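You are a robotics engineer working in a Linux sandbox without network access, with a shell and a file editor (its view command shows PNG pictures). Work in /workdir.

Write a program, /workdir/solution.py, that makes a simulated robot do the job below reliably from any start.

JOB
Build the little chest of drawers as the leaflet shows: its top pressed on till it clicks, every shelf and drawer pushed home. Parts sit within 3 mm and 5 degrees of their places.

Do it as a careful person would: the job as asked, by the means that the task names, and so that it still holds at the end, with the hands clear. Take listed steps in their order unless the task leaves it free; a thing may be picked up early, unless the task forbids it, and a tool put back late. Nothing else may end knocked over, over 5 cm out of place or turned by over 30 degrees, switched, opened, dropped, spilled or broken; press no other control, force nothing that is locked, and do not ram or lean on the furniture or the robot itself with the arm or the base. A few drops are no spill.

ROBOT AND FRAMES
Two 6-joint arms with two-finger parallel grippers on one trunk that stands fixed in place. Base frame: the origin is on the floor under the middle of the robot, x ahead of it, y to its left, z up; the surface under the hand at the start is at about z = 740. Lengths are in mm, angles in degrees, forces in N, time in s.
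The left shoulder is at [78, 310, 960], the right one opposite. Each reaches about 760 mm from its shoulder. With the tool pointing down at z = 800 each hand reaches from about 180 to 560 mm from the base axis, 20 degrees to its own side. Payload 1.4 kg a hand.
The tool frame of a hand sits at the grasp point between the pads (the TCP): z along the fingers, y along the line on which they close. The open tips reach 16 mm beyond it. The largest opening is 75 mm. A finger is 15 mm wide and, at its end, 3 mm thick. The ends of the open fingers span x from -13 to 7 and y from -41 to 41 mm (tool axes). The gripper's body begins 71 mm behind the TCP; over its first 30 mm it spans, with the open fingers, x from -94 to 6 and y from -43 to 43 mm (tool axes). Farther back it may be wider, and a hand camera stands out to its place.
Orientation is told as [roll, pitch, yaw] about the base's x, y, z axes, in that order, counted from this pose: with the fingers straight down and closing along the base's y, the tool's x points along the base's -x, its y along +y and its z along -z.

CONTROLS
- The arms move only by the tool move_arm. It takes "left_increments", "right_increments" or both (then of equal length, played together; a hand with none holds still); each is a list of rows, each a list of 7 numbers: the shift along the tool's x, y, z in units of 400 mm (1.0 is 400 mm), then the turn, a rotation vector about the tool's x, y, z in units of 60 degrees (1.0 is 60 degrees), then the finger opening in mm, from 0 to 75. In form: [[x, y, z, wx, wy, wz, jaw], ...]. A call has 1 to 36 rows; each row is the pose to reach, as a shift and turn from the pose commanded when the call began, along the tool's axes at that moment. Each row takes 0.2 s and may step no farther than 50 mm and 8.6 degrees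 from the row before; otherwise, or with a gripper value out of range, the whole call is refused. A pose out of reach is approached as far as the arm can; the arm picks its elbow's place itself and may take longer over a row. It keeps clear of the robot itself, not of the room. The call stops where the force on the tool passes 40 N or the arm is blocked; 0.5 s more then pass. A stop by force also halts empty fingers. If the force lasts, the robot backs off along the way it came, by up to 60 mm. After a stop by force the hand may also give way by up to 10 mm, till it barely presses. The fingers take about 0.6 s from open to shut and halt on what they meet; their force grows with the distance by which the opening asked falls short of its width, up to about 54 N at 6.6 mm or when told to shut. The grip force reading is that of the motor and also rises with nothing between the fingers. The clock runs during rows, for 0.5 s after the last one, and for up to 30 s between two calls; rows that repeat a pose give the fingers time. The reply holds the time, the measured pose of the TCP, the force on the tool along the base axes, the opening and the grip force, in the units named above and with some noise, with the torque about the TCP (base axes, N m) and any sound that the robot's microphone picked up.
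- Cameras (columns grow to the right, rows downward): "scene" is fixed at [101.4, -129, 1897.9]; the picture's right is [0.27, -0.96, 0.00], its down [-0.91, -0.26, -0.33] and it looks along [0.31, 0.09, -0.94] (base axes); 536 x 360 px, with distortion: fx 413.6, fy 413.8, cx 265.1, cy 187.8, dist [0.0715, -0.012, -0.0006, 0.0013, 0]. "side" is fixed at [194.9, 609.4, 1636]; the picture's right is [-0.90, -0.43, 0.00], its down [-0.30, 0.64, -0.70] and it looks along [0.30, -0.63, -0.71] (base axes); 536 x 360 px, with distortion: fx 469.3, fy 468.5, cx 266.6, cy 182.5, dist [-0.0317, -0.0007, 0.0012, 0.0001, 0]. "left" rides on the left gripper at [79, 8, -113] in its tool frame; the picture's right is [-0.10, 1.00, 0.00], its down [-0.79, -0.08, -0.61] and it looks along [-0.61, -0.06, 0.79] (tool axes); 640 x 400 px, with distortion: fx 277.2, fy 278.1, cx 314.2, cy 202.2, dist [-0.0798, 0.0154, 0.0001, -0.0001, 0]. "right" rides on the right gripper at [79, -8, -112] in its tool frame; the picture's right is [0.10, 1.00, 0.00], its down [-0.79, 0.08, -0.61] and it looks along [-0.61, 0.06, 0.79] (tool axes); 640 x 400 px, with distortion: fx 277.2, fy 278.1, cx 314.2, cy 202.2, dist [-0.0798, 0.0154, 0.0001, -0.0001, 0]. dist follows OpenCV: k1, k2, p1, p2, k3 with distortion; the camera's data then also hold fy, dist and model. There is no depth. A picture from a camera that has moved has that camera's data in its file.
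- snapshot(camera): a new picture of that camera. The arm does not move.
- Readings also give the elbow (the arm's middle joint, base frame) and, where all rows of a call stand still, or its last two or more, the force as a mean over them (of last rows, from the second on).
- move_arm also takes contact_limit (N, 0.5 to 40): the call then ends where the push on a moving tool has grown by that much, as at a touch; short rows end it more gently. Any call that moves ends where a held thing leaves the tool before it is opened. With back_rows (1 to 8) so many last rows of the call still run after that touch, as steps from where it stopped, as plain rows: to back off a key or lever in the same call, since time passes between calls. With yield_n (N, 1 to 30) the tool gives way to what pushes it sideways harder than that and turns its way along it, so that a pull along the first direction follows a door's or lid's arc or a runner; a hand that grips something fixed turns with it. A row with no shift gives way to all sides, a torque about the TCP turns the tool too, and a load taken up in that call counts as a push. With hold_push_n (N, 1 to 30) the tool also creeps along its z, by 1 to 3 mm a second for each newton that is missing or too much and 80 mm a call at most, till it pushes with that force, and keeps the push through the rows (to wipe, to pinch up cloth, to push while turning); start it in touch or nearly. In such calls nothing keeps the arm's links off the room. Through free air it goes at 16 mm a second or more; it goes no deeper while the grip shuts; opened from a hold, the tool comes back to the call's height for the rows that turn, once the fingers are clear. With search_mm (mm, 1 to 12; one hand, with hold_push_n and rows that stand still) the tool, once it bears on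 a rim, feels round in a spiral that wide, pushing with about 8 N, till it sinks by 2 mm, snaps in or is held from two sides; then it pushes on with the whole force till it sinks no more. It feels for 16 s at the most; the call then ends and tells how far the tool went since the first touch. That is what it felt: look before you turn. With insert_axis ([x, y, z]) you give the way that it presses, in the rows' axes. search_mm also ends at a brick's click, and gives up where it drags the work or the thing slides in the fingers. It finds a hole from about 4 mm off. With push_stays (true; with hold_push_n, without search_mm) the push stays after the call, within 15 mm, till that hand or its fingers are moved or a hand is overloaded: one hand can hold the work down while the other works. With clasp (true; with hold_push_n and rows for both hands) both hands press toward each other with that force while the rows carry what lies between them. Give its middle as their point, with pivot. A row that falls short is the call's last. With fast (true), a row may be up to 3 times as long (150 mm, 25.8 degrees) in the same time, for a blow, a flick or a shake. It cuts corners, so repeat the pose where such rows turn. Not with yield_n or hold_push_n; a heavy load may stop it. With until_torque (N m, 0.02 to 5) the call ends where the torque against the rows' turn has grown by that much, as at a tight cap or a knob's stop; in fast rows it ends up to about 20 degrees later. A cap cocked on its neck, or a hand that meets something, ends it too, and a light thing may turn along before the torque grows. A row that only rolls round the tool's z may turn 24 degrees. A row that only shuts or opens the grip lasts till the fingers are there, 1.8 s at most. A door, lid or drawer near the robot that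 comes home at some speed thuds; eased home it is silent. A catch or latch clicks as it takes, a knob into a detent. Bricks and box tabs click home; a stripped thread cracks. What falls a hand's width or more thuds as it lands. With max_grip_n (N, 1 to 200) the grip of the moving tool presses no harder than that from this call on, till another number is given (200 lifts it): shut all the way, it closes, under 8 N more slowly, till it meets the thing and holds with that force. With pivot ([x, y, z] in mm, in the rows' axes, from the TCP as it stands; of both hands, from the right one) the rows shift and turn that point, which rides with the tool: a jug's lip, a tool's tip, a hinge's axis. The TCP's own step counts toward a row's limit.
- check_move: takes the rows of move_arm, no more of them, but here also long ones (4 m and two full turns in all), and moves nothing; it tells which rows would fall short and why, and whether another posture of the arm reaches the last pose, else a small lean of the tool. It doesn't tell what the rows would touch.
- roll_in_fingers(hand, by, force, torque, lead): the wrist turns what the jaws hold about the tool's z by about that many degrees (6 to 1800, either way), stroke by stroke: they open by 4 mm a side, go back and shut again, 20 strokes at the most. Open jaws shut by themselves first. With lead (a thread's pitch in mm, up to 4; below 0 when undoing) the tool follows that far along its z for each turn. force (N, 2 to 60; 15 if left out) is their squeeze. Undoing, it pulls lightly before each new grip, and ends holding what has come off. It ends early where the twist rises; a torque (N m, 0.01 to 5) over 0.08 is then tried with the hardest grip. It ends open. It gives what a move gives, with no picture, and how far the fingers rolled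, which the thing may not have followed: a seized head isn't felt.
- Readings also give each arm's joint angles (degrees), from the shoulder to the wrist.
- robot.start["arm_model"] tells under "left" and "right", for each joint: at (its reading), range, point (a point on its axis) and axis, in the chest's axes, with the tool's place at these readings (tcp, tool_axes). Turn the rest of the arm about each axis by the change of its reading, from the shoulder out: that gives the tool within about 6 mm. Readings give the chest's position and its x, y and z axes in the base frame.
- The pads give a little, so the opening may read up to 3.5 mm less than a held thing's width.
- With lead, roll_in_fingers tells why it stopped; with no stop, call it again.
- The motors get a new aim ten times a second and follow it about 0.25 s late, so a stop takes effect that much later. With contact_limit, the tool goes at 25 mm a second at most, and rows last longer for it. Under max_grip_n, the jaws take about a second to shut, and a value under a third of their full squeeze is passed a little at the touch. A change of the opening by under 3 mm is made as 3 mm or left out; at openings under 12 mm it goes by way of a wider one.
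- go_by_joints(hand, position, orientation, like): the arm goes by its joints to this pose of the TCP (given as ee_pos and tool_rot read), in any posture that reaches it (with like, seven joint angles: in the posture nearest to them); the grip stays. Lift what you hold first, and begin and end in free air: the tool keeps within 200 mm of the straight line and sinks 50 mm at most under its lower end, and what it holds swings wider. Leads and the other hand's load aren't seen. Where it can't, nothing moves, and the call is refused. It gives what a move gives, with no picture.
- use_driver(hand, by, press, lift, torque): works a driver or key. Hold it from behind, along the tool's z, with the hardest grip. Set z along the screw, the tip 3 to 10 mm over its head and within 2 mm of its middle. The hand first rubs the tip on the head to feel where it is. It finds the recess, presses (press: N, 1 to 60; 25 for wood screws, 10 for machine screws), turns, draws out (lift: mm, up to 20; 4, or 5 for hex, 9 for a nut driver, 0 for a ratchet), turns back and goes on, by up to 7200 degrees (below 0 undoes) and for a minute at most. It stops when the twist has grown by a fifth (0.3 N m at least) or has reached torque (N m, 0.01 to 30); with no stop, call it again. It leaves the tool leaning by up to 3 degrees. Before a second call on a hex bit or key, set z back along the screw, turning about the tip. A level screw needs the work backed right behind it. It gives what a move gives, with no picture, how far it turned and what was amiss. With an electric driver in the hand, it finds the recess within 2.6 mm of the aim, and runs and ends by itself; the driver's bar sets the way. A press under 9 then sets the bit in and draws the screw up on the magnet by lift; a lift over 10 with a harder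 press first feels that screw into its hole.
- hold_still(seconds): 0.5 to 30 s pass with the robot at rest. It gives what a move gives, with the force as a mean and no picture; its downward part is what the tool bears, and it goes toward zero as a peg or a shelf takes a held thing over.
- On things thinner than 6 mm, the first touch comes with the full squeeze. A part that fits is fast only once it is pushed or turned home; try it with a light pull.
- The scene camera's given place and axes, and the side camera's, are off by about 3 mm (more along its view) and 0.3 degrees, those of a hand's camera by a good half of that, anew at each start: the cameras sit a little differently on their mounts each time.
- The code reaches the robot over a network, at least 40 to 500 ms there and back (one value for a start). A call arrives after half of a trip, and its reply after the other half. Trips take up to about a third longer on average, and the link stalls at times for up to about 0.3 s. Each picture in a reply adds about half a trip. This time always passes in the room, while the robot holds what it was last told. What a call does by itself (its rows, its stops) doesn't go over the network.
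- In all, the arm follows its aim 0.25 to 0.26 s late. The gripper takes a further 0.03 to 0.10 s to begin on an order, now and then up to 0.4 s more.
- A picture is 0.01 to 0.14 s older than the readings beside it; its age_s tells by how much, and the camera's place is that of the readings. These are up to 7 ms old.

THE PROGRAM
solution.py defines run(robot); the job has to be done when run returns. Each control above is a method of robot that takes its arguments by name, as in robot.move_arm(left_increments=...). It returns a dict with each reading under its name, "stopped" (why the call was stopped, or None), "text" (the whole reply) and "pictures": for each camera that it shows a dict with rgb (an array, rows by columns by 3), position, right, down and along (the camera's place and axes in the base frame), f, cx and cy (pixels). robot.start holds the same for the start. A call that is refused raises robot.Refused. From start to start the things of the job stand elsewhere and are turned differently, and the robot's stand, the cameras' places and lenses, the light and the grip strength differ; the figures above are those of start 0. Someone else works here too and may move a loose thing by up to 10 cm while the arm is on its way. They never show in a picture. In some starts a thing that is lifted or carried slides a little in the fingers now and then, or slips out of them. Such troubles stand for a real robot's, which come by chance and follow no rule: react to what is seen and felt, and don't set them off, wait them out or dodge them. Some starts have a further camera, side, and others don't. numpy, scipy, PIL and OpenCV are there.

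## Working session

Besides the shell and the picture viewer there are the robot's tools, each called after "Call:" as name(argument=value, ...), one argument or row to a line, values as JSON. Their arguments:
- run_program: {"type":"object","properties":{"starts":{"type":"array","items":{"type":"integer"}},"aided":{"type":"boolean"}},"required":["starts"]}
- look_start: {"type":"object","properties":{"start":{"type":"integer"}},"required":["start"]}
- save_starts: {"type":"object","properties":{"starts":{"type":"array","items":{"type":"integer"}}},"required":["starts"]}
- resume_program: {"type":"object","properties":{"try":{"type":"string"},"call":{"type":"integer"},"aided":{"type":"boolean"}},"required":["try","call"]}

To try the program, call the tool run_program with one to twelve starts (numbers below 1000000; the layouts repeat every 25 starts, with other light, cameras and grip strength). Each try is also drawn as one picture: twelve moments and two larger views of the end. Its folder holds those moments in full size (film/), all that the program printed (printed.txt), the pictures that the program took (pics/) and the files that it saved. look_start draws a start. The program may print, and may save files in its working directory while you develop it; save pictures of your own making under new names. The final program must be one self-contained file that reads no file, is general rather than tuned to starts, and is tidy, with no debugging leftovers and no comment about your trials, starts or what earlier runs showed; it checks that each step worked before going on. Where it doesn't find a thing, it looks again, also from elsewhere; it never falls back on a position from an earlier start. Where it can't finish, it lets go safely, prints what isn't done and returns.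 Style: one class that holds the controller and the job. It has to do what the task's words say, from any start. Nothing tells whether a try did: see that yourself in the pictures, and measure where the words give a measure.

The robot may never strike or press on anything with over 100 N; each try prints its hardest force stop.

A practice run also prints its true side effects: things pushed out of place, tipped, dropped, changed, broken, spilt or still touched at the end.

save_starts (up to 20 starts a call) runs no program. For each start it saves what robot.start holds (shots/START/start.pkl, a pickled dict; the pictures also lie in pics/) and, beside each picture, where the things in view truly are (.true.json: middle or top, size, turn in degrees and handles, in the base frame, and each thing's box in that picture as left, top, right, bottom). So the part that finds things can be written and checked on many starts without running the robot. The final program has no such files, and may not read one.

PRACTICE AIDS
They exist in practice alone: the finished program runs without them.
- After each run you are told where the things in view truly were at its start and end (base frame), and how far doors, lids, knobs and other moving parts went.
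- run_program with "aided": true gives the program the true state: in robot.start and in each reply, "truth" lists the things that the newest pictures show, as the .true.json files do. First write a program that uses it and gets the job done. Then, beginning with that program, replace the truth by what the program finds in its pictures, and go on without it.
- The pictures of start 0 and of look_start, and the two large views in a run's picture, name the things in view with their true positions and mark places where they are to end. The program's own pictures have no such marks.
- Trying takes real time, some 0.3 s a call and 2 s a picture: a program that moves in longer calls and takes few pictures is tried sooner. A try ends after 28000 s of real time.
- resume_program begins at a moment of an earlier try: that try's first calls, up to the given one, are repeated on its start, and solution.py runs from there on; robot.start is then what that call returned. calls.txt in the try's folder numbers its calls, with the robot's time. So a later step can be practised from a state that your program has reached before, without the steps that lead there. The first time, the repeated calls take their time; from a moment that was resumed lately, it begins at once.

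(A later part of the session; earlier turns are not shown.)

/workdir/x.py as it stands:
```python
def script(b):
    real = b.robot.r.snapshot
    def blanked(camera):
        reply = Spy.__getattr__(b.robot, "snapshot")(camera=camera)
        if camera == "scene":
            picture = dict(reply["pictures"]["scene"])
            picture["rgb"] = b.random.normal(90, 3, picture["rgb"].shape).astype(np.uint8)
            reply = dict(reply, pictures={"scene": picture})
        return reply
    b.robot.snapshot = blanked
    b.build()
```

Call:
run_program(
  starts=[2250,2251,2252,2253,2254,2255,2256,2257,2258,2259],
)

```text
start 2250: the program ran to its end; ended at 1973 s after 825 calls; force stops 0; side effects: none; picture: runs/043_start2250/film.png
truly, at the start (base frame, mm): chest side middle [556.0, 228.0, 833.0], turned -90.0 degrees; chest divider middle [550.0, 184.0, 833.0], turned -90.0 degrees; chest side middle [556.0, 140.0, 833.0], turned -90.0 degrees; chest back panel middle [550.0, 267.0, 820.0], turned 0.0 degrees; chest shelf middle [375.0, 250.0, 761.0], turned -90.0 degrees; chest shelf middle [375.0, 164.0, 761.0], turned -90.0 degrees; chest shelf middle [375.0, 78.0, 761.0], turned -90.0 degrees; chest shelf middle [375.0, -8.0, 761.0], turned -90.0 degrees; blue screw drawer middle [439.0, -551.0, 768.0], turned 160.0 degrees; blue screw drawer middle [542.0, -310.0, 768.0], turned -90.0 degrees; yellow screw drawer middle [381.0, -281.0, 768.0], turned -16.0 degrees; yellow screw drawer middle [552.0, -557.0, 768.0], turned -156.0 degrees; red screw drawer middle [543.0, -395.0, 768.0], turned -90.0 degrees; red screw drawer middle [383.0, -395.0, 768.0], turned -90.0 degrees; chest top middle [545.0, 27.0, 771.0],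 turned 0.0 degrees; chest parts board middle [465.0, -150.0, 755.0], turned -90.0 degrees
truly, at the end (base frame, mm): chest side middle [585.0, -72.0, 835.0], turned -136.0 degrees; chest divider middle [533.0, -114.0, 835.0], turned -136.0 degrees; chest side middle [490.0, -163.0, 835.0], turned -136.0 degrees; chest back panel middle [577.0, -158.0, 838.0], turned -136.0 degrees; chest shelf middle [557.0, -92.0, 861.0], turned -136.0 degrees; chest shelf middle [510.0, -137.0, 861.0], turned -136.0 degrees; chest shelf middle [557.0, -91.0, 815.0], turned -136.0 degrees; chest shelf middle [510.0, -137.0, 815.0], turned -136.0 degrees; blue screw drawer middle [553.0, -86.0, 792.0], turned -136.0 degrees; blue screw drawer middle [506.0, -132.0, 792.0], turned -136.0 degrees; yellow screw drawer middle [506.0, -132.0, 837.0], turned -136.0 degrees; yellow screw drawer middle [552.0, -87.0, 837.0], turned -136.0 degrees; red screw drawer middle [505.0, -133.0, 883.0], turned -136.0 degrees; red screw drawer middle [553.0, -86.0, 883.0], turned -136.0 degrees; chest top middle [533.0, -113.0, 926.0], turned 44.0 degrees
While trying to slide a red drawer in, the drawer slipped.

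start 2251: the program ran to its end; ended at 1631 s after 785 calls; force stops 0; side effects: none; picture: runs/043_start2251/film.png
truly, at the start (base frame, mm): chest side middle [556.0, 278.0, 833.0], turned -90.0 degrees; chest divider middle [550.0, 234.0, 833.0], turned -90.0 degrees; chest side middle [556.0, 190.0, 833.0], turned -90.0 degrees; chest back panel middle [550.0, 317.0, 820.0], turned 0.0 degrees; chest shelf middle [375.0, 300.0, 761.0], turned -90.0 degrees; chest shelf middle [375.0, 214.0, 761.0], turned -90.0 degrees; chest shelf middle [375.0, 128.0, 761.0], turned -90.0 degrees; chest shelf middle [375.0, 42.0, 761.0], turned -90.0 degrees; blue screw drawer middle [304.0, -359.0, 768.0], turned 165.0 degrees; blue screw drawer middle [542.0, -260.0, 768.0], turned -90.0 degrees; yellow screw drawer middle [373.0, -141.0, 768.0], turned -104.0 degrees; yellow screw drawer middle [523.0, -501.0, 768.0], turned 157.0 degrees; red screw drawer middle [568.0, -357.0, 768.0], turned -75.0 degrees; red screw drawer middle [407.0, -281.0, 768.0], turned 175.0 degrees; chest top middle [545.0, 77.0, 771.0], turned 0.0 degrees; chest parts board middle [465.0, -100.0, 755.0], turned -90.0 degrees
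truly, at the end (base frame, mm): chest side middle [586.0, -12.0, 835.0], turned -133.0 degrees; chest divider middle [536.0, -56.0, 835.0], turned -134.0 degrees; chest side middle [495.0, -108.0, 835.0], turned -134.0 degrees; chest back panel middle [581.0, -98.0, 838.0], turned -134.0 degrees; chest shelf middle [560.0, -33.0, 861.0], turned -134.0 degrees; chest shelf middle [514.0, -80.0, 861.0], turned -134.0 degrees; chest shelf middle [559.0, -32.0, 815.0], turned -134.0 degrees; chest shelf middle [514.0, -80.0, 815.0], turned -134.0 degrees; blue screw drawer middle [555.0, -27.0, 792.0], turned -133.0 degrees; blue screw drawer middle [509.0, -75.0, 792.0], turned -134.0 degrees; yellow screw drawer middle [509.0, -75.0, 837.0], turned -134.0 degrees; yellow screw drawer middle [554.0, -27.0, 837.0], turned -134.0 degrees; red screw drawer middle [555.0, -27.0, 883.0], turned -134.0 degrees; red screw drawer middle [510.0, -75.0, 883.0], turned -134.0 degrees; chest top middle [536.0, -55.0, 926.0], turned 47.0 degrees; hinge box middle [360.0, -735.0, 748.0], turned -6.0 degrees

start 2252: the program ran to its end; ended at 502 s after 173 calls; force stops 0; side effects: none; picture: runs/043_start2252/film.png
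truly, at the start (base frame, mm): chest side middle [556.0, 178.0, 833.0], turned -90.0 degrees; chest divider middle [550.0, 134.0, 833.0], turned -90.0 degrees; chest side middle [556.0, 90.0, 833.0], turned -90.0 degrees; chest back panel middle [550.0, 217.0, 820.0], turned 0.0 degrees; chest shelf middle [375.0, 200.0, 761.0], turned -90.0 degrees; chest shelf middle [375.0, 114.0, 761.0], turned -90.0 degrees; chest shelf middle [375.0, 28.0, 761.0], turned -90.0 degrees; chest shelf middle [375.0, -58.0, 761.0], turned -90.0 degrees; blue screw drawer middle [316.0, -536.0, 768.0], turned 164.0 degrees; blue screw drawer middle [542.0, -360.0, 768.0], turned -90.0 degrees; yellow screw drawer middle [382.0, -360.0, 768.0], turned -90.0 degrees; yellow screw drawer middle [545.0, -560.0, 768.0], turned 149.0 degrees; red screw drawer middle [543.0, -445.0, 768.0], turned -90.0 degrees; red screw drawer middle [340.0, -206.0, 768.0], turned 12.0 degrees; chest top middle [545.0, -23.0, 771.0], turned 0.0 degrees; chest parts board middle [465.0, -200.0, 755.0], turned -90.0 degrees
truly, at the end (base frame, mm): chest side middle [556.0, 178.0, 833.0], turned -90.0 degrees; chest divider middle [569.0, 134.0, 836.0], turned -90.0 degrees; chest side middle [486.0, -202.0, 835.0], turned -134.0 degrees; chest back panel middle [550.0, 217.0, 820.0], turned 0.0 degrees; chest shelf middle [375.0, 200.0, 761.0], turned -90.0 degrees; chest shelf middle [375.0, 114.0, 761.0], turned -90.0 degrees; chest shelf middle [375.0, 28.0, 761.0], turned -90.0 degrees; chest shelf middle [375.0, -58.0, 761.0], turned -90.0 degrees; blue screw drawer middle [316.0, -536.0, 768.0], turned 164.0 degrees; blue screw drawer middle [543.0, -360.0, 768.0], turned -90.0 degrees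; yellow screw drawer middle [383.0, -360.0, 768.0], turned -90.0 degrees; yellow screw drawer middle [545.0, -560.0, 768.0], turned 149.0 degrees; red screw drawer middle [543.0, -445.0, 768.0], turned -90.0 degrees; red screw drawer middle [340.0, -206.0, 768.0], turned 12.0 degrees; chest top middle [375.0, 71.0, 786.0], turned 0.0 degrees
While trying to stand the divider, the divider slipped.
While trying to stand the divider, the divider is not to be found.
While trying to stand the divider, the divider is not to be found.
While trying to stand the divider, the divider is not to be found.
While trying to stand the divider, the divider is not to be found.
While trying to stand the divider, the divider is not to be found.
While trying to stand the divider, the divider is not to be found.
While trying to stand the divider, the divider is not to be found.
Not done: stand the divider, and all that follows.

start 2253: the program ran to its end; ended at 1669 s after 776 calls; force stops 0; side effects: none; picture: runs/043_start2253/film.png
truly, at the start (base frame, mm): chest side middle [556.0, 278.0, 833.0], turned -90.0 degrees; chest divider middle [550.0, 234.0, 833.0], turned -90.0 degrees; chest side middle [556.0, 190.0, 833.0], turned -90.0 degrees; chest back panel middle [550.0, 317.0, 820.0], turned 0.0 degrees; chest shelf middle [375.0, 300.0, 761.0], turned -90.0 degrees; chest shelf middle [375.0, 214.0, 761.0], turned -90.0 degrees; chest shelf middle [375.0, 128.0, 761.0], turned -90.0 degrees; chest shelf middle [375.0, 42.0, 761.0], turned -90.0 degrees; blue screw drawer middle [383.0, -430.0, 768.0], turned -90.0 degrees; blue screw drawer middle [590.0, -281.0, 768.0], turned 108.0 degrees; yellow screw drawer middle [349.0, -501.0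, 768.0], turned 91.0 degrees; yellow screw drawer middle [514.0, -478.0, 768.0], turned 174.0 degrees; red screw drawer middle [343.0, -217.0, 768.0], turned 179.0 degrees; red screw drawer middle [629.0, -458.0, 768.0], turned -87.0 degrees; chest top middle [545.0, 77.0, 771.0], turned 0.0 degrees; chest parts board middle [465.0, -100.0, 755.0], turned -90.0 degrees
truly, at the end (base frame, mm): chest side middle [586.0, -13.0, 835.0], turned -134.0 degrees; chest divider middle [535.0, -56.0, 835.0], turned -134.0 degrees; chest side middle [494.0, -108.0, 835.0], turned -134.0 degrees; chest back panel middle [581.0, -100.0, 838.0], turned -134.0 degrees; chest shelf middle [560.0, -34.0, 861.0], turned -134.0 degrees; chest shelf middle [514.0, -81.0, 861.0], turned -134.0 degrees; chest shelf middle [559.0, -34.0, 815.0], turned -134.0 degrees; chest shelf middle [514.0, -81.0, 815.0], turned -134.0 degrees; blue screw drawer middle [509.0, -75.0, 792.0], turned -134.0 degrees; blue screw drawer middle [555.0, -28.0, 792.0], turned -134.0 degrees; yellow screw drawer middle [555.0, -29.0, 837.0], turned -134.0 degrees; yellow screw drawer middle [509.0, -76.0, 837.0], turned -135.0 degrees; red screw drawer middle [556.0, -28.0, 883.0], turned -134.0 degrees; red screw drawer middle [509.0, -76.0, 883.0], turned -134.0 degrees; chest top middle [536.0, -56.0, 926.0], turned 46.0 degrees; hinge box middle [360.0, -735.0, 748.0], turned -6.0 degrees

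start 2254: the program ran to its end; ended at 1866 s after 800 calls; force stops 0; side effects: none; picture: runs/043_start2254/film.png
truly, at the start (base frame, mm): chest side middle [556.0, 178.0, 833.0], turned -90.0 degrees; chest divider middle [550.0, 134.0, 833.0], turned -90.0 degrees; chest side middle [556.0, 90.0, 833.0], turned -90.0 degrees; chest back panel middle [550.0, 217.0, 820.0], turned 0.0 degrees; chest shelf middle [375.0, 200.0, 761.0], turned -90.0 degrees; chest shelf middle [375.0, 114.0, 761.0], turned -90.0 degrees; chest shelf middle [375.0, 28.0, 761.0], turned -90.0 degrees; chest shelf middle [375.0, -58.0, 761.0], turned -90.0 degrees; blue screw drawer middle [374.0, -317.0, 768.0], turned 43.0 degrees; blue screw drawer middle [542.0, -360.0, 768.0], turned -90.0 degrees; yellow screw drawer middle [336.0, -173.0, 768.0], turned 73.0 degrees; yellow screw drawer middle [582.0, -555.0, 768.0], turned -179.0 degrees; red screw drawer middle [543.0, -445.0, 768.0], turned -90.0 degrees; red screw drawer middle [383.0, -445.0, 768.0], turned -90.0 degrees; chest top middle [545.0, -23.0, 771.0], turned 0.0 degrees; chest parts board middle [465.0, -200.0, 755.0], turned -90.0 degrees
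truly, at the end (base frame, mm): chest side middle [580.0, -111.0, 835.0], turned -133.0 degrees; chest divider middle [530.0, -154.0, 835.0], turned -134.0 degrees; chest side middle [489.0, -206.0, 835.0], turned -134.0 degrees; chest back panel middle [576.0, -197.0, 838.0], turned -134.0 degrees; chest shelf middle [554.0, -131.0, 861.0], turned -134.0 degrees; chest shelf middle [509.0, -179.0, 861.0], turned -134.0 degrees; chest shelf middle [554.0, -131.0, 815.0], turned -133.0 degrees; chest shelf middle [508.0, -178.0, 815.0], turned -134.0 degrees; blue screw drawer middle [503.0, -174.0, 792.0], turned -134.0 degrees; blue screw drawer middle [549.0, -126.0, 792.0], turned -134.0 degrees; yellow screw drawer middle [549.0, -126.0, 837.0], turned -134.0 degrees; yellow screw drawer middle [503.0, -174.0, 837.0], turned -134.0 degrees; red screw drawer middle [503.0, -174.0, 883.0], turned -134.0 degrees; red screw drawer middle [549.0, -126.0, 883.0], turned -134.0 degrees; chest top middle [530.0, -154.0, 926.0], turned 46.0 degrees

start 2255: the program ran to its end; ended at 1685 s after 820 calls; force stops 0; side effects: none; picture: runs/043_start2255/film.png
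truly, at the start (base frame, mm): chest side middle [556.0, 278.0, 833.0], turned -90.0 degrees; chest divider middle [550.0, 234.0, 833.0], turned -90.0 degrees; chest side middle [556.0, 190.0, 833.0], turned -90.0 degrees; chest back panel middle [550.0, 317.0, 820.0], turned 0.0 degrees; chest shelf middle [375.0, 300.0, 761.0], turned -90.0 degrees; chest shelf middle [375.0, 214.0, 761.0], turned -90.0 degrees; chest shelf middle [375.0, 128.0, 761.0], turned -90.0 degrees; chest shelf middle [375.0, 42.0, 761.0], turned -90.0 degrees; blue screw drawer middle [343.0, -469.0, 768.0], turned -49.0 degrees; blue screw drawer middle [453.0, -264.0, 768.0], turned 86.0 degrees; yellow screw drawer middle [388.0, -147.0, 768.0], turned 149.0 degrees; yellow screw drawer middle [534.0, -492.0, 768.0], turned 152.0 degrees; red screw drawer middle [543.0, -345.0, 768.0], turned -90.0 degrees; red screw drawer middle [383.0, -345.0, 768.0], turned -90.0 degrees; chest top middle [545.0, 77.0, 771.0], turned 0.0 degrees; hinge box middle [360.0, -735.0, 748.0], turned -6.0 degrees
truly, at the end (base frame, mm): chest side middle [586.0, -38.0, 835.0], turned -140.0 degrees; chest divider middle [531.0, -76.0, 835.0], turned -140.0 degrees; chest side middle [485.0, -123.0, 835.0], turned -140.0 degrees; chest back panel middle [572.0, -123.0, 838.0], turned -140.0 degrees; chest shelf middle [558.0, -55.0, 861.0], turned -140.0 degrees; chest shelf middle [507.0, -98.0, 861.0], turned -140.0 degrees; chest shelf middle [557.0, -55.0, 815.0], turned -140.0 degrees; chest shelf middle [507.0, -98.0, 815.0], turned -140.0 degrees; blue screw drawer middle [503.0, -92.0, 792.0], turned -140.0 degrees; blue screw drawer middle [553.0, -50.0, 792.0], turned -140.0 degrees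; yellow screw drawer middle [553.0, -50.0, 837.0], turned -140.0 degrees; yellow screw drawer middle [502.0, -93.0, 837.0], turned -140.0 degrees; red screw drawer middle [553.0, -50.0, 883.0], turned -140.0 degrees; red screw drawer middle [502.0, -93.0, 883.0], turned -140.0 degrees; chest top middle [531.0, -76.0, 926.0], turned 40.0 degrees; hinge box middle [360.0, -735.0, 748.0], turned -6.0 degrees

start 2256: the program ran to its end; ended at 1729 s after 854 calls; force stops 0; side effects: none; picture: runs/043_start2256/film.png
truly, at the start (base frame, mm): chest side middle [556.0, 278.0, 833.0], turned -90.0 degrees; chest divider middle [550.0, 234.0, 833.0], turned -90.0 degrees; chest side middle [556.0, 190.0, 833.0], turned -90.0 degrees; chest back panel middle [550.0, 317.0, 820.0], turned 0.0 degrees; chest shelf middle [375.0, 300.0, 761.0], turned -90.0 degrees; chest shelf middle [375.0, 214.0, 761.0], turned -90.0 degrees; chest shelf middle [375.0, 128.0, 761.0], turned -90.0 degrees; chest shelf middle [375.0, 42.0, 761.0], turned -90.0 degrees; blue screw drawer middle [373.0, -495.0, 768.0], turned -66.0 degrees; blue screw drawer middle [542.0, -260.0, 768.0], turned -90.0 degrees; yellow screw drawer middle [371.0, -150.0, 768.0], turned -80.0 degrees; yellow screw drawer middle [578.0, -454.0, 768.0], turned 125.0 degrees; red screw drawer middle [543.0, -345.0, 768.0], turned -90.0 degrees; red screw drawer middle [390.0, -302.0, 768.0], turned 50.0 degrees; chest top middle [545.0, 77.0, 771.0], turned 0.0 degrees; chest parts board middle [465.0, -100.0, 755.0], turned -90.0 degrees
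truly, at the end (base frame, mm): chest side middle [586.0, -37.0, 835.0], turned -140.0 degrees; chest divider middle [532.0, -75.0, 835.0], turned -140.0 degrees; chest side middle [485.0, -121.0, 835.0], turned -140.0 degrees; chest shelf middle [557.0, -54.0, 861.0], turned -140.0 degrees; chest shelf middle [507.0, -96.0, 861.0], turned -140.0 degrees; chest shelf middle [558.0, -54.0, 815.0], turned -140.0 degrees; chest shelf middle [507.0, -96.0, 815.0], turned -140.0 degrees; blue screw drawer middle [553.0, -49.0, 792.0], turned -140.0 degrees; blue screw drawer middle [503.0, -91.0, 792.0], turned -140.0 degrees; yellow screw drawer middle [503.0, -91.0, 837.0], turned -140.0 degrees; yellow screw drawer middle [554.0, -48.0, 837.0], turned -140.0 degrees; red screw drawer middle [554.0, -49.0, 883.0], turned -140.0 degrees; red screw drawer middle [503.0, -91.0, 883.0], turned -140.0 degrees; chest top middle [532.0, -74.0, 926.0], turned 40.0 degrees; hinge box middle [360.0, -735.0, 748.0], turned -6.0 degrees

start 2257: the program ran to its end; ended at 2091 s after 832 calls; force stops 0; side effects: none; picture: runs/043_start2257/film.png
truly, at the start (base frame, mm): chest side middle [506.0, 328.0, 833.0], turned -90.0 degrees; chest divider middle [500.0, 284.0, 833.0], turned -90.0 degrees; chest side middle [506.0, 240.0, 833.0], turned -90.0 degrees; chest back panel middle [500.0, 367.0, 820.0], turned 0.0 degrees; chest shelf middle [325.0, 350.0, 761.0], turned -90.0 degrees; chest shelf middle [325.0, 264.0, 761.0], turned -90.0 degrees; chest shelf middle [325.0, 178.0, 761.0], turned -90.0 degrees; chest shelf middle [325.0, 92.0, 761.0], turned -90.0 degrees; blue screw drawer middle [296.0, -428.0, 768.0], turned 61.0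 degrees; blue screw drawer middle [493.0, -210.0, 768.0], turned -90.0 degrees; yellow screw drawer middle [298.0, -200.0, 768.0], turned 58.0 degrees; yellow screw drawer middle [496.0, -458.0, 768.0], turned -142.0 degrees; red screw drawer middle [494.0, -345.0, 768.0], turned -90.0 degrees; red screw drawer middle [333.0, -295.0, 768.0], turned -90.0 degrees; chest top middle [523.0, 114.0, 771.0], turned -178.0 degrees; chest parts board middle [415.0, -50.0, 755.0], turned -90.0 degrees
truly, at the end (base frame, mm): chest side middle [566.0, -27.0, 835.0], turned -143.0 degrees; chest divider middle [509.0, -63.0, 835.0], turned -143.0 degrees; chest side middle [461.0, -107.0, 835.0], turned -143.0 degrees; chest shelf middle [536.0, -44.0, 861.0], turned -143.0 degrees; chest shelf middle [484.0, -83.0, 861.0], turned -143.0 degrees; chest shelf middle [536.0, -43.0, 815.0], turned -143.0 degrees; chest shelf middle [484.0, -84.0, 815.0], turned -143.0 degrees; blue screw drawer middle [480.0, -78.0, 792.0], turned -142.0 degrees; blue screw drawer middle [532.0, -37.0, 792.0], turned -142.0 degrees; yellow screw drawer middle [531.0, -38.0, 837.0], turned -143.0 degrees; yellow screw drawer middle [480.0, -78.0, 837.0], turned -142.0 degrees; red screw drawer middle [480.0, -78.0, 883.0], turned -143.0 degrees; red screw drawer middle [532.0, -38.0, 883.0], turned -143.0 degrees; chest top middle [509.0, -62.0, 926.0], turned -142.0 degrees; hinge box middle [310.0, -685.0, 748.0], turned -6.0 degrees; shelf pin box middle [415.0, -690.0, 749.0], turned 5.0 degrees
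While trying to set the plinth, the plinth slipped.

start 2258: the program ran to its end; ended at 1742 s after 790 calls; force stops 0; side effects: none; picture: runs/043_start2258/film.png
truly, at the start (base frame, mm): chest side middle [556.0, 178.0, 833.0], turned -90.0 degrees; chest divider middle [550.0, 134.0, 833.0], turned -90.0 degrees; chest side middle [556.0, 90.0, 833.0], turned -90.0 degrees; chest back panel middle [550.0, 217.0, 820.0], turned 0.0 degrees; chest shelf middle [375.0, 200.0, 761.0], turned -90.0 degrees; chest shelf middle [375.0, 114.0, 761.0], turned -90.0 degrees; chest shelf middle [375.0, 28.0, 761.0], turned -90.0 degrees; chest shelf middle [375.0, -58.0, 761.0], turned -90.0 degrees; blue screw drawer middle [339.0, -333.0, 768.0], turned -72.0 degrees; blue screw drawer middle [542.0, -360.0, 768.0], turned -90.0 degrees; yellow screw drawer middle [336.0, -178.0, 768.0], turned -94.0 degrees; yellow screw drawer middle [520.0, -602.0, 768.0], turned -147.0 degrees; red screw drawer middle [378.0, -615.0, 768.0], turned -73.0 degrees; red screw drawer middle [383.0, -445.0, 768.0], turned -90.0 degrees; chest top middle [545.0, -23.0, 771.0], turned 0.0 degrees; hinge box middle [360.0, -835.0, 748.0], turned -6.0 degrees
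truly, at the end (base frame, mm): chest side middle [573.0, -103.0, 835.0], turned -128.0 degrees; chest divider middle [528.0, -151.0, 835.0], turned -128.0 degrees; chest side middle [492.0, -206.0, 835.0], turned -128.0 degrees; chest back panel middle [577.0, -189.0, 838.0], turned -128.0 degrees; chest shelf middle [549.0, -126.0, 861.0], turned -128.0 degrees; chest shelf middle [508.0, -177.0, 861.0], turned -128.0 degrees; chest shelf middle [549.0, -125.0, 815.0], turned -128.0 degrees; chest shelf middle [508.0, -177.0, 815.0], turned -128.0 degrees; blue screw drawer middle [502.0, -174.0, 792.0], turned -128.0 degrees; blue screw drawer middle [543.0, -122.0, 792.0], turned -128.0 degrees; yellow screw drawer middle [543.0, -122.0, 837.0], turned -128.0 degrees; yellow screw drawer middle [503.0, -173.0, 837.0], turned -128.0 degrees; red screw drawer middle [502.0, -174.0, 883.0], turned -128.0 degrees; red screw drawer middle [543.0, -122.0, 883.0], turned -128.0 degrees; chest top middle [527.0, -151.0, 926.0], turned 52.0 degrees

start 2259: the program ran to its end; ended at 2006 s after 909 calls; force stops 0; side effects: none; picture: runs/043_start2259/film.png
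truly, at the start (base frame, mm): chest side middle [506.0, 278.0, 833.0], turned -90.0 degrees; chest divider middle [500.0, 234.0, 833.0], turned -90.0 degrees; chest side middle [506.0, 190.0, 833.0], turned -90.0 degrees; chest back panel middle [500.0, 317.0, 820.0], turned 0.0 degrees; chest shelf middle [325.0, 300.0, 761.0], turned -90.0 degrees; chest shelf middle [325.0, 214.0, 761.0], turned -90.0 degrees; chest shelf middle [325.0, 128.0, 761.0], turned -90.0 degrees; chest shelf middle [325.0, 42.0, 761.0], turned -90.0 degrees; blue screw drawer middle [299.0, -419.0, 768.0], turned 93.0 degrees; blue screw drawer middle [492.0, -260.0, 768.0], turned -90.0 degrees; yellow screw drawer middle [324.0, -179.0, 768.0], turned 42.0 degrees; yellow screw drawer middle [384.0, -530.0, 768.0], turned -47.0 degrees; red screw drawer middle [493.0, -345.0, 768.0], turned -90.0 degrees; red screw drawer middle [322.0, -336.0, 768.0], turned 93.0 degrees; chest top middle [495.0, 77.0, 771.0], turned 0.0 degrees; chest plinth middle [480.0, -110.0, 761.0], turned -90.0 degrees
truly, at the end (base frame, mm): chest side middle [533.0, -41.0, 835.0], turned -134.0 degrees; chest divider middle [483.0, -85.0, 835.0], turned -134.0 degrees; chest side middle [442.0, -136.0, 835.0], turned -134.0 degrees; chest back panel middle [528.0, -128.0, 838.0], turned -134.0 degrees; chest shelf middle [507.0, -62.0, 861.0], turned -134.0 degrees; chest shelf middle [461.0, -109.0, 861.0], turned -134.0 degrees; chest shelf middle [506.0, -62.0, 815.0], turned -134.0 degrees; chest shelf middle [461.0, -109.0, 815.0], turned -134.0 degrees; blue screw drawer middle [502.0, -56.0, 792.0], turned -134.0 degrees; blue screw drawer middle [456.0, -105.0, 792.0], turned -134.0 degrees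; yellow screw drawer middle [455.0, -105.0, 837.0], turned -134.0 degrees; yellow screw drawer middle [502.0, -57.0, 837.0], turned -134.0 degrees; red screw drawer middle [502.0, -57.0, 883.0], turned -134.0 degrees; red screw drawer middle [456.0, -105.0, 883.0], turned -134.0 degrees; chest top middle [483.0, -84.0, 926.0], turned 46.0 degrees; hinge box middle [310.0, -735.0, 748.0], turned -6.0 degrees
While trying to press the top on, the top slipped.
While trying to slide a red drawer in, the drawer slipped.
```

```bash
cd /workdir; ls runs/043_start2252/pics | grep png | tail -22 | tr '\n' ' '; tail -75 runs/043_start2252/calls.txt | cut -c1-60 | awk '{printf "%s | ", $0} END {print ""}' | cut -c1-2500; ls runs/043_start2256/film
```

```text
156_scene.png 158_left.png 160_left.png 164_right.png 166_right.png 169_right.png 171_scene.png 173_left.png 177_right.png 179_scene.png 181_left.png 183_left.png 187_right.png 189_right.png 191_scene.png 193_left.png 195_left.png 197_scene.png 199_left.png 201_left.png 203_left.png 206_left.png 99 234.4 s snapshot | 100 238.7 s move_arm | 101 242.1 s move_arm | 102 242.3 s snapshot | 103 245.9 s move_arm | 104 246.1 s snapshot | 105 249.7 s move_arm | 106 251.8 s move_arm | 107 254.3 s move_arm | 108 256.2 s move_arm | 109 257.1 s go_by_joints | 110 257.9 s go_by_joints | 111 264.6 s move_arm | 112 264.8 s snapshot | 113 273.3 s move_arm | 114 273.5 s snapshot | 115 281.6 s move_arm | 116 281.8 s snapshot | 117 287.4 s move_arm | 118 287.5 s snapshot | 119 299.0 s move_arm | 120 299.1 s snapshot | 121 303.9 s move_arm | 122 304.1 s snapshot | 123 310.7 s move_arm | 124 310.9 s snapshot | 125 315.8 s move_arm | 126 322.0 s move_arm | 127 322.2 s snapshot | 128 329.7 s move_arm | 129 329.8 s snapshot | 130 334.8 s move_arm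 | 131 335.0 s snapshot | 132 340.4 s move_arm | 133 346.9 s move_arm | 134 347.0 s snapshot | 135 352.0 s move_arm | 136 352.2 s snapshot | 137 363.1 s move_arm | 138 363.3 s snapshot | 139 370.5 s move_arm | 140 370.6 s snapshot | 141 378.0 s move_arm | 142 378.2 s snapshot | 143 387.1 s move_arm | 144 393.3 s move_arm | 145 393.5 s snapshot | 146 404.7 s move_arm | 147 404.9 s snapshot | 148 413.1 s move_arm | 149 413.3 s snapshot | 150 416.7 s move_arm | 151 416.8 s snapshot | 152 423.5 s move_arm | 153 430.5 s move_arm | 154 430.7 s snapshot | 155 435.3 s move_arm | 156 435.4 s snapshot | 157 450.2 s move_arm | 158 450.4 s snapshot | 159 454.9 s move_arm | 160 455.0 s snapshot | 161 458.0 s move_arm | 162 458.1 s snapshot | 163 463.2 s move_arm | 164 468.2 s snapshot | 165 474.2 s move_arm | 166 474.4 s snapshot | 167 481.8 s move_arm | 168 481.9 s snapshot | 169 486.9 s move_arm | 170 487.1 s snapshot | 171 497.1 s move_arm | 172 497.3 s snapshot | 173 501.6 s move_arm | 
00_0s.png
01_64s.png
02_114s.png
03_188s.png
04_275s.png
05_427s.png
06_592s.png
07_861s.png
08_1007s.png
09_1254s.png
10_1467s.png
11_1729s.png
```

View /workdir/runs/043_start2252/film.png

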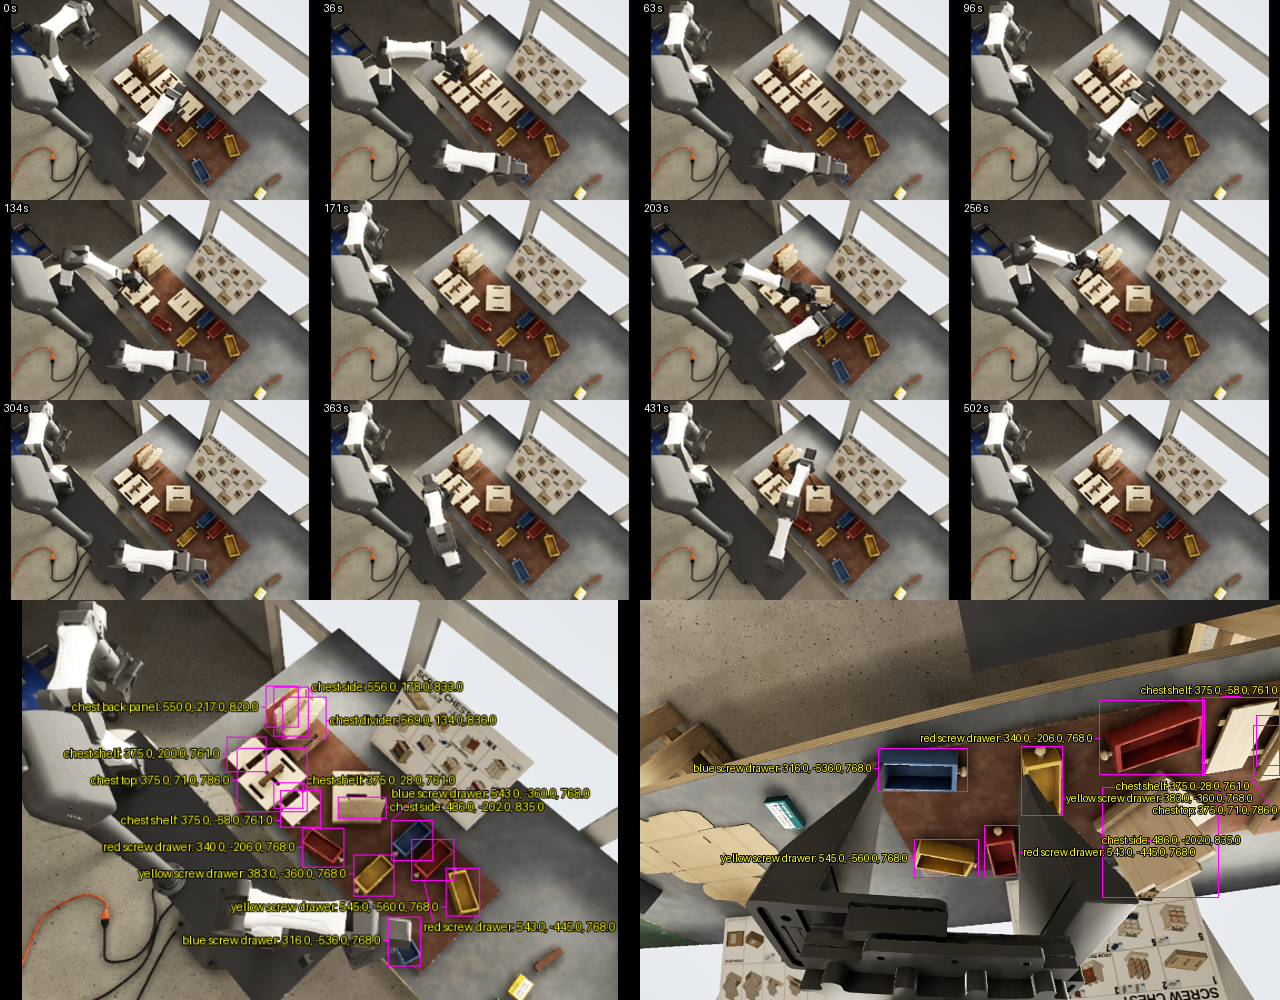

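```bash
cd /workdir && ls runs/043_start2252/pics | grep png | tail -36 | head -14 | tr '\n' ' '; python - <<'EOF'
import cv2,numpy as np,glob,os
d='runs/043_start2252/pics/'
fs=sorted(glob.glob(d+'*.png'),key=lambda x:int(os.path.basename(x).split('_')[0]))
fs=[f for f in fs if 'scene' not in f and 128<int(os.path.basename(f).split('_')[0])<170][:9]
ims=[]
for f in fs:
    im=cv2.resize(cv2.imread(f)[::-1,::-1],None,fx=.66,fy=.66,interpolation=cv2.INTER_AREA); cv2.putText(im,os.path.basename(f),(5,15),0,.5,(0,255,255),1); ims.append(im)
cv2.imwrite('tmp/a.png',np.vstack([np.hstack(ims[i:i+3]) for i in range(0,9,3)]))
EOF
```

```text
114_right.png 117_left.png 118_right.png 122_left.png 123_right.png 127_left.png 129_left.png 138_scene.png 140_left.png 143_left.png 145_left.png 148_left.png 150_scene.png 152_right.png 
```

View /workdir/tmp/a.png

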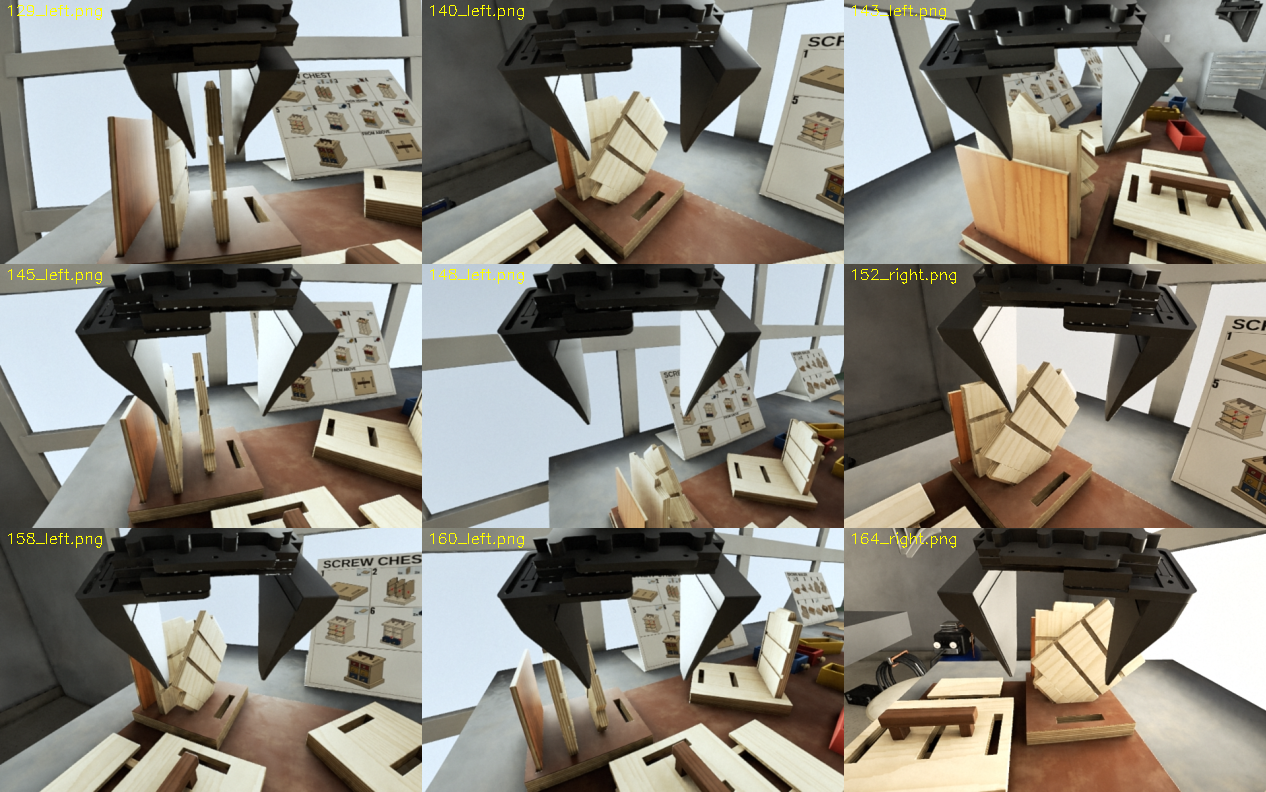

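```bash
cd /workdir; cp tmp/x_plain.py x.py; ./build.sh dev.py x.py && python tmp/smoke.py; sed -n '/^def evidence/,/^def /p' s/b_pictures.py; ls tmp/*hunt* tmp/h*.py 2>/dev/null; ls runs/*/hunt_*.pkl | wc -l
```

```text
smoke ok
def evidence(kind, frames, view, blur):
    """How well the unexplained edges and colours of a view bear out each of these poses of a part's middle."""
    tensor = cv2.GaussianBlur(view.clues[..., :2], None, blur) * max(blur / 1.3, 1)
    tensor /= np.maximum(np.linalg.norm(tensor, axis=2, keepdims=True), 1)
    local = (inv(view.camera) @ frames).astype(np.float32)
    turns, places = local[:, :3, :3].transpose(0, 2, 1), local[:, None, :3, 3]
    line = ((places @ local[:, :3, :3])[:, 0] @ SIGHT_LINES.T).argmin(1)
    points, ways, areas = (column[line] for column in aspects(kind))
    points = points @ turns + places
    uv = pixels(view, points)
    values = sample(np.dstack([tensor, view.clues[..., 2:]]), uv)
    values *= (in_picture(view, points) & (points[..., 2] < values[..., 3] + 5))[..., None]
    right, down = np.moveaxis(pixels(view, points[:, :80] + ways @ turns) - uv[:, :80], -1, 0)
    length = np.hypot(right, down) + 1e-6
    edges = (values[:, :80, 0] * (right ** 2 - down ** 2) - 2 * values[:, :80, 1] * right * down) / length
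    areas = areas * (view.focal[0] / np.linalg.norm(places[:, 0], axis=1)) ** 2
    return (edges - .3 * length * (values[:, :80, 3] > 0)).sum(1) + values[:, 80:, 2].mean(1) * areas / 30


tmp/hm.py
138
```

Call:
run_program(
  starts=[2252],
  aided=true,
)

```text
start 2252: the program ran to its end; ended at 1800 s after 820 calls; force stops 0; side effects: none; picture: runs/044_start2252/film.png
truly, at the start (base frame, mm): chest side middle [556.0, 178.0, 833.0], turned -90.0 degrees; chest divider middle [550.0, 134.0, 833.0], turned -90.0 degrees; chest side middle [556.0, 90.0, 833.0], turned -90.0 degrees; chest back panel middle [550.0, 217.0, 820.0], turned 0.0 degrees; chest shelf middle [375.0, 200.0, 761.0], turned -90.0 degrees; chest shelf middle [375.0, 114.0, 761.0], turned -90.0 degrees; chest shelf middle [375.0, 28.0, 761.0], turned -90.0 degrees; chest shelf middle [375.0, -58.0, 761.0], turned -90.0 degrees; blue screw drawer middle [316.0, -536.0, 768.0], turned 164.0 degrees; blue screw drawer middle [542.0, -360.0, 768.0], turned -90.0 degrees; yellow screw drawer middle [382.0, -360.0, 768.0], turned -90.0 degrees; yellow screw drawer middle [545.0, -560.0, 768.0], turned 149.0 degrees; red screw drawer middle [543.0, -445.0, 768.0], turned -90.0 degrees; red screw drawer middle [340.0, -206.0, 768.0], turned 12.0 degrees; chest top middle [545.0, -23.0, 771.0], turned 0.0 degrees; chest parts board middle [465.0, -200.0, 755.0], turned -90.0 degrees
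truly, at the end (base frame, mm): chest side middle [581.0, -108.0, 835.0], turned -133.0 degrees; chest divider middle [531.0, -152.0, 835.0], turned -133.0 degrees; chest side middle [491.0, -204.0, 835.0], turned -133.0 degrees; chest back panel middle [577.0, -195.0, 838.0], turned -133.0 degrees; chest shelf middle [555.0, -129.0, 861.0], turned -133.0 degrees; chest shelf middle [510.0, -177.0, 861.0], turned -133.0 degrees; chest shelf middle [555.0, -129.0, 815.0], turned -133.0 degrees; chest shelf middle [510.0, -177.0, 815.0], turned -133.0 degrees; blue screw drawer middle [550.0, -124.0, 792.0], turned -133.0 degrees; blue screw drawer middle [504.0, -173.0, 792.0], turned -133.0 degrees; yellow screw drawer middle [504.0, -172.0, 837.0], turned -133.0 degrees; yellow screw drawer middle [550.0, -124.0, 837.0], turned -133.0 degrees; red screw drawer middle [504.0, -173.0, 883.0], turned -133.0 degrees; red screw drawer middle [550.0, -124.0, 883.0], turned -133.0 degrees; chest top middle [531.0, -152.0, 926.0], turned 47.0 degrees
```

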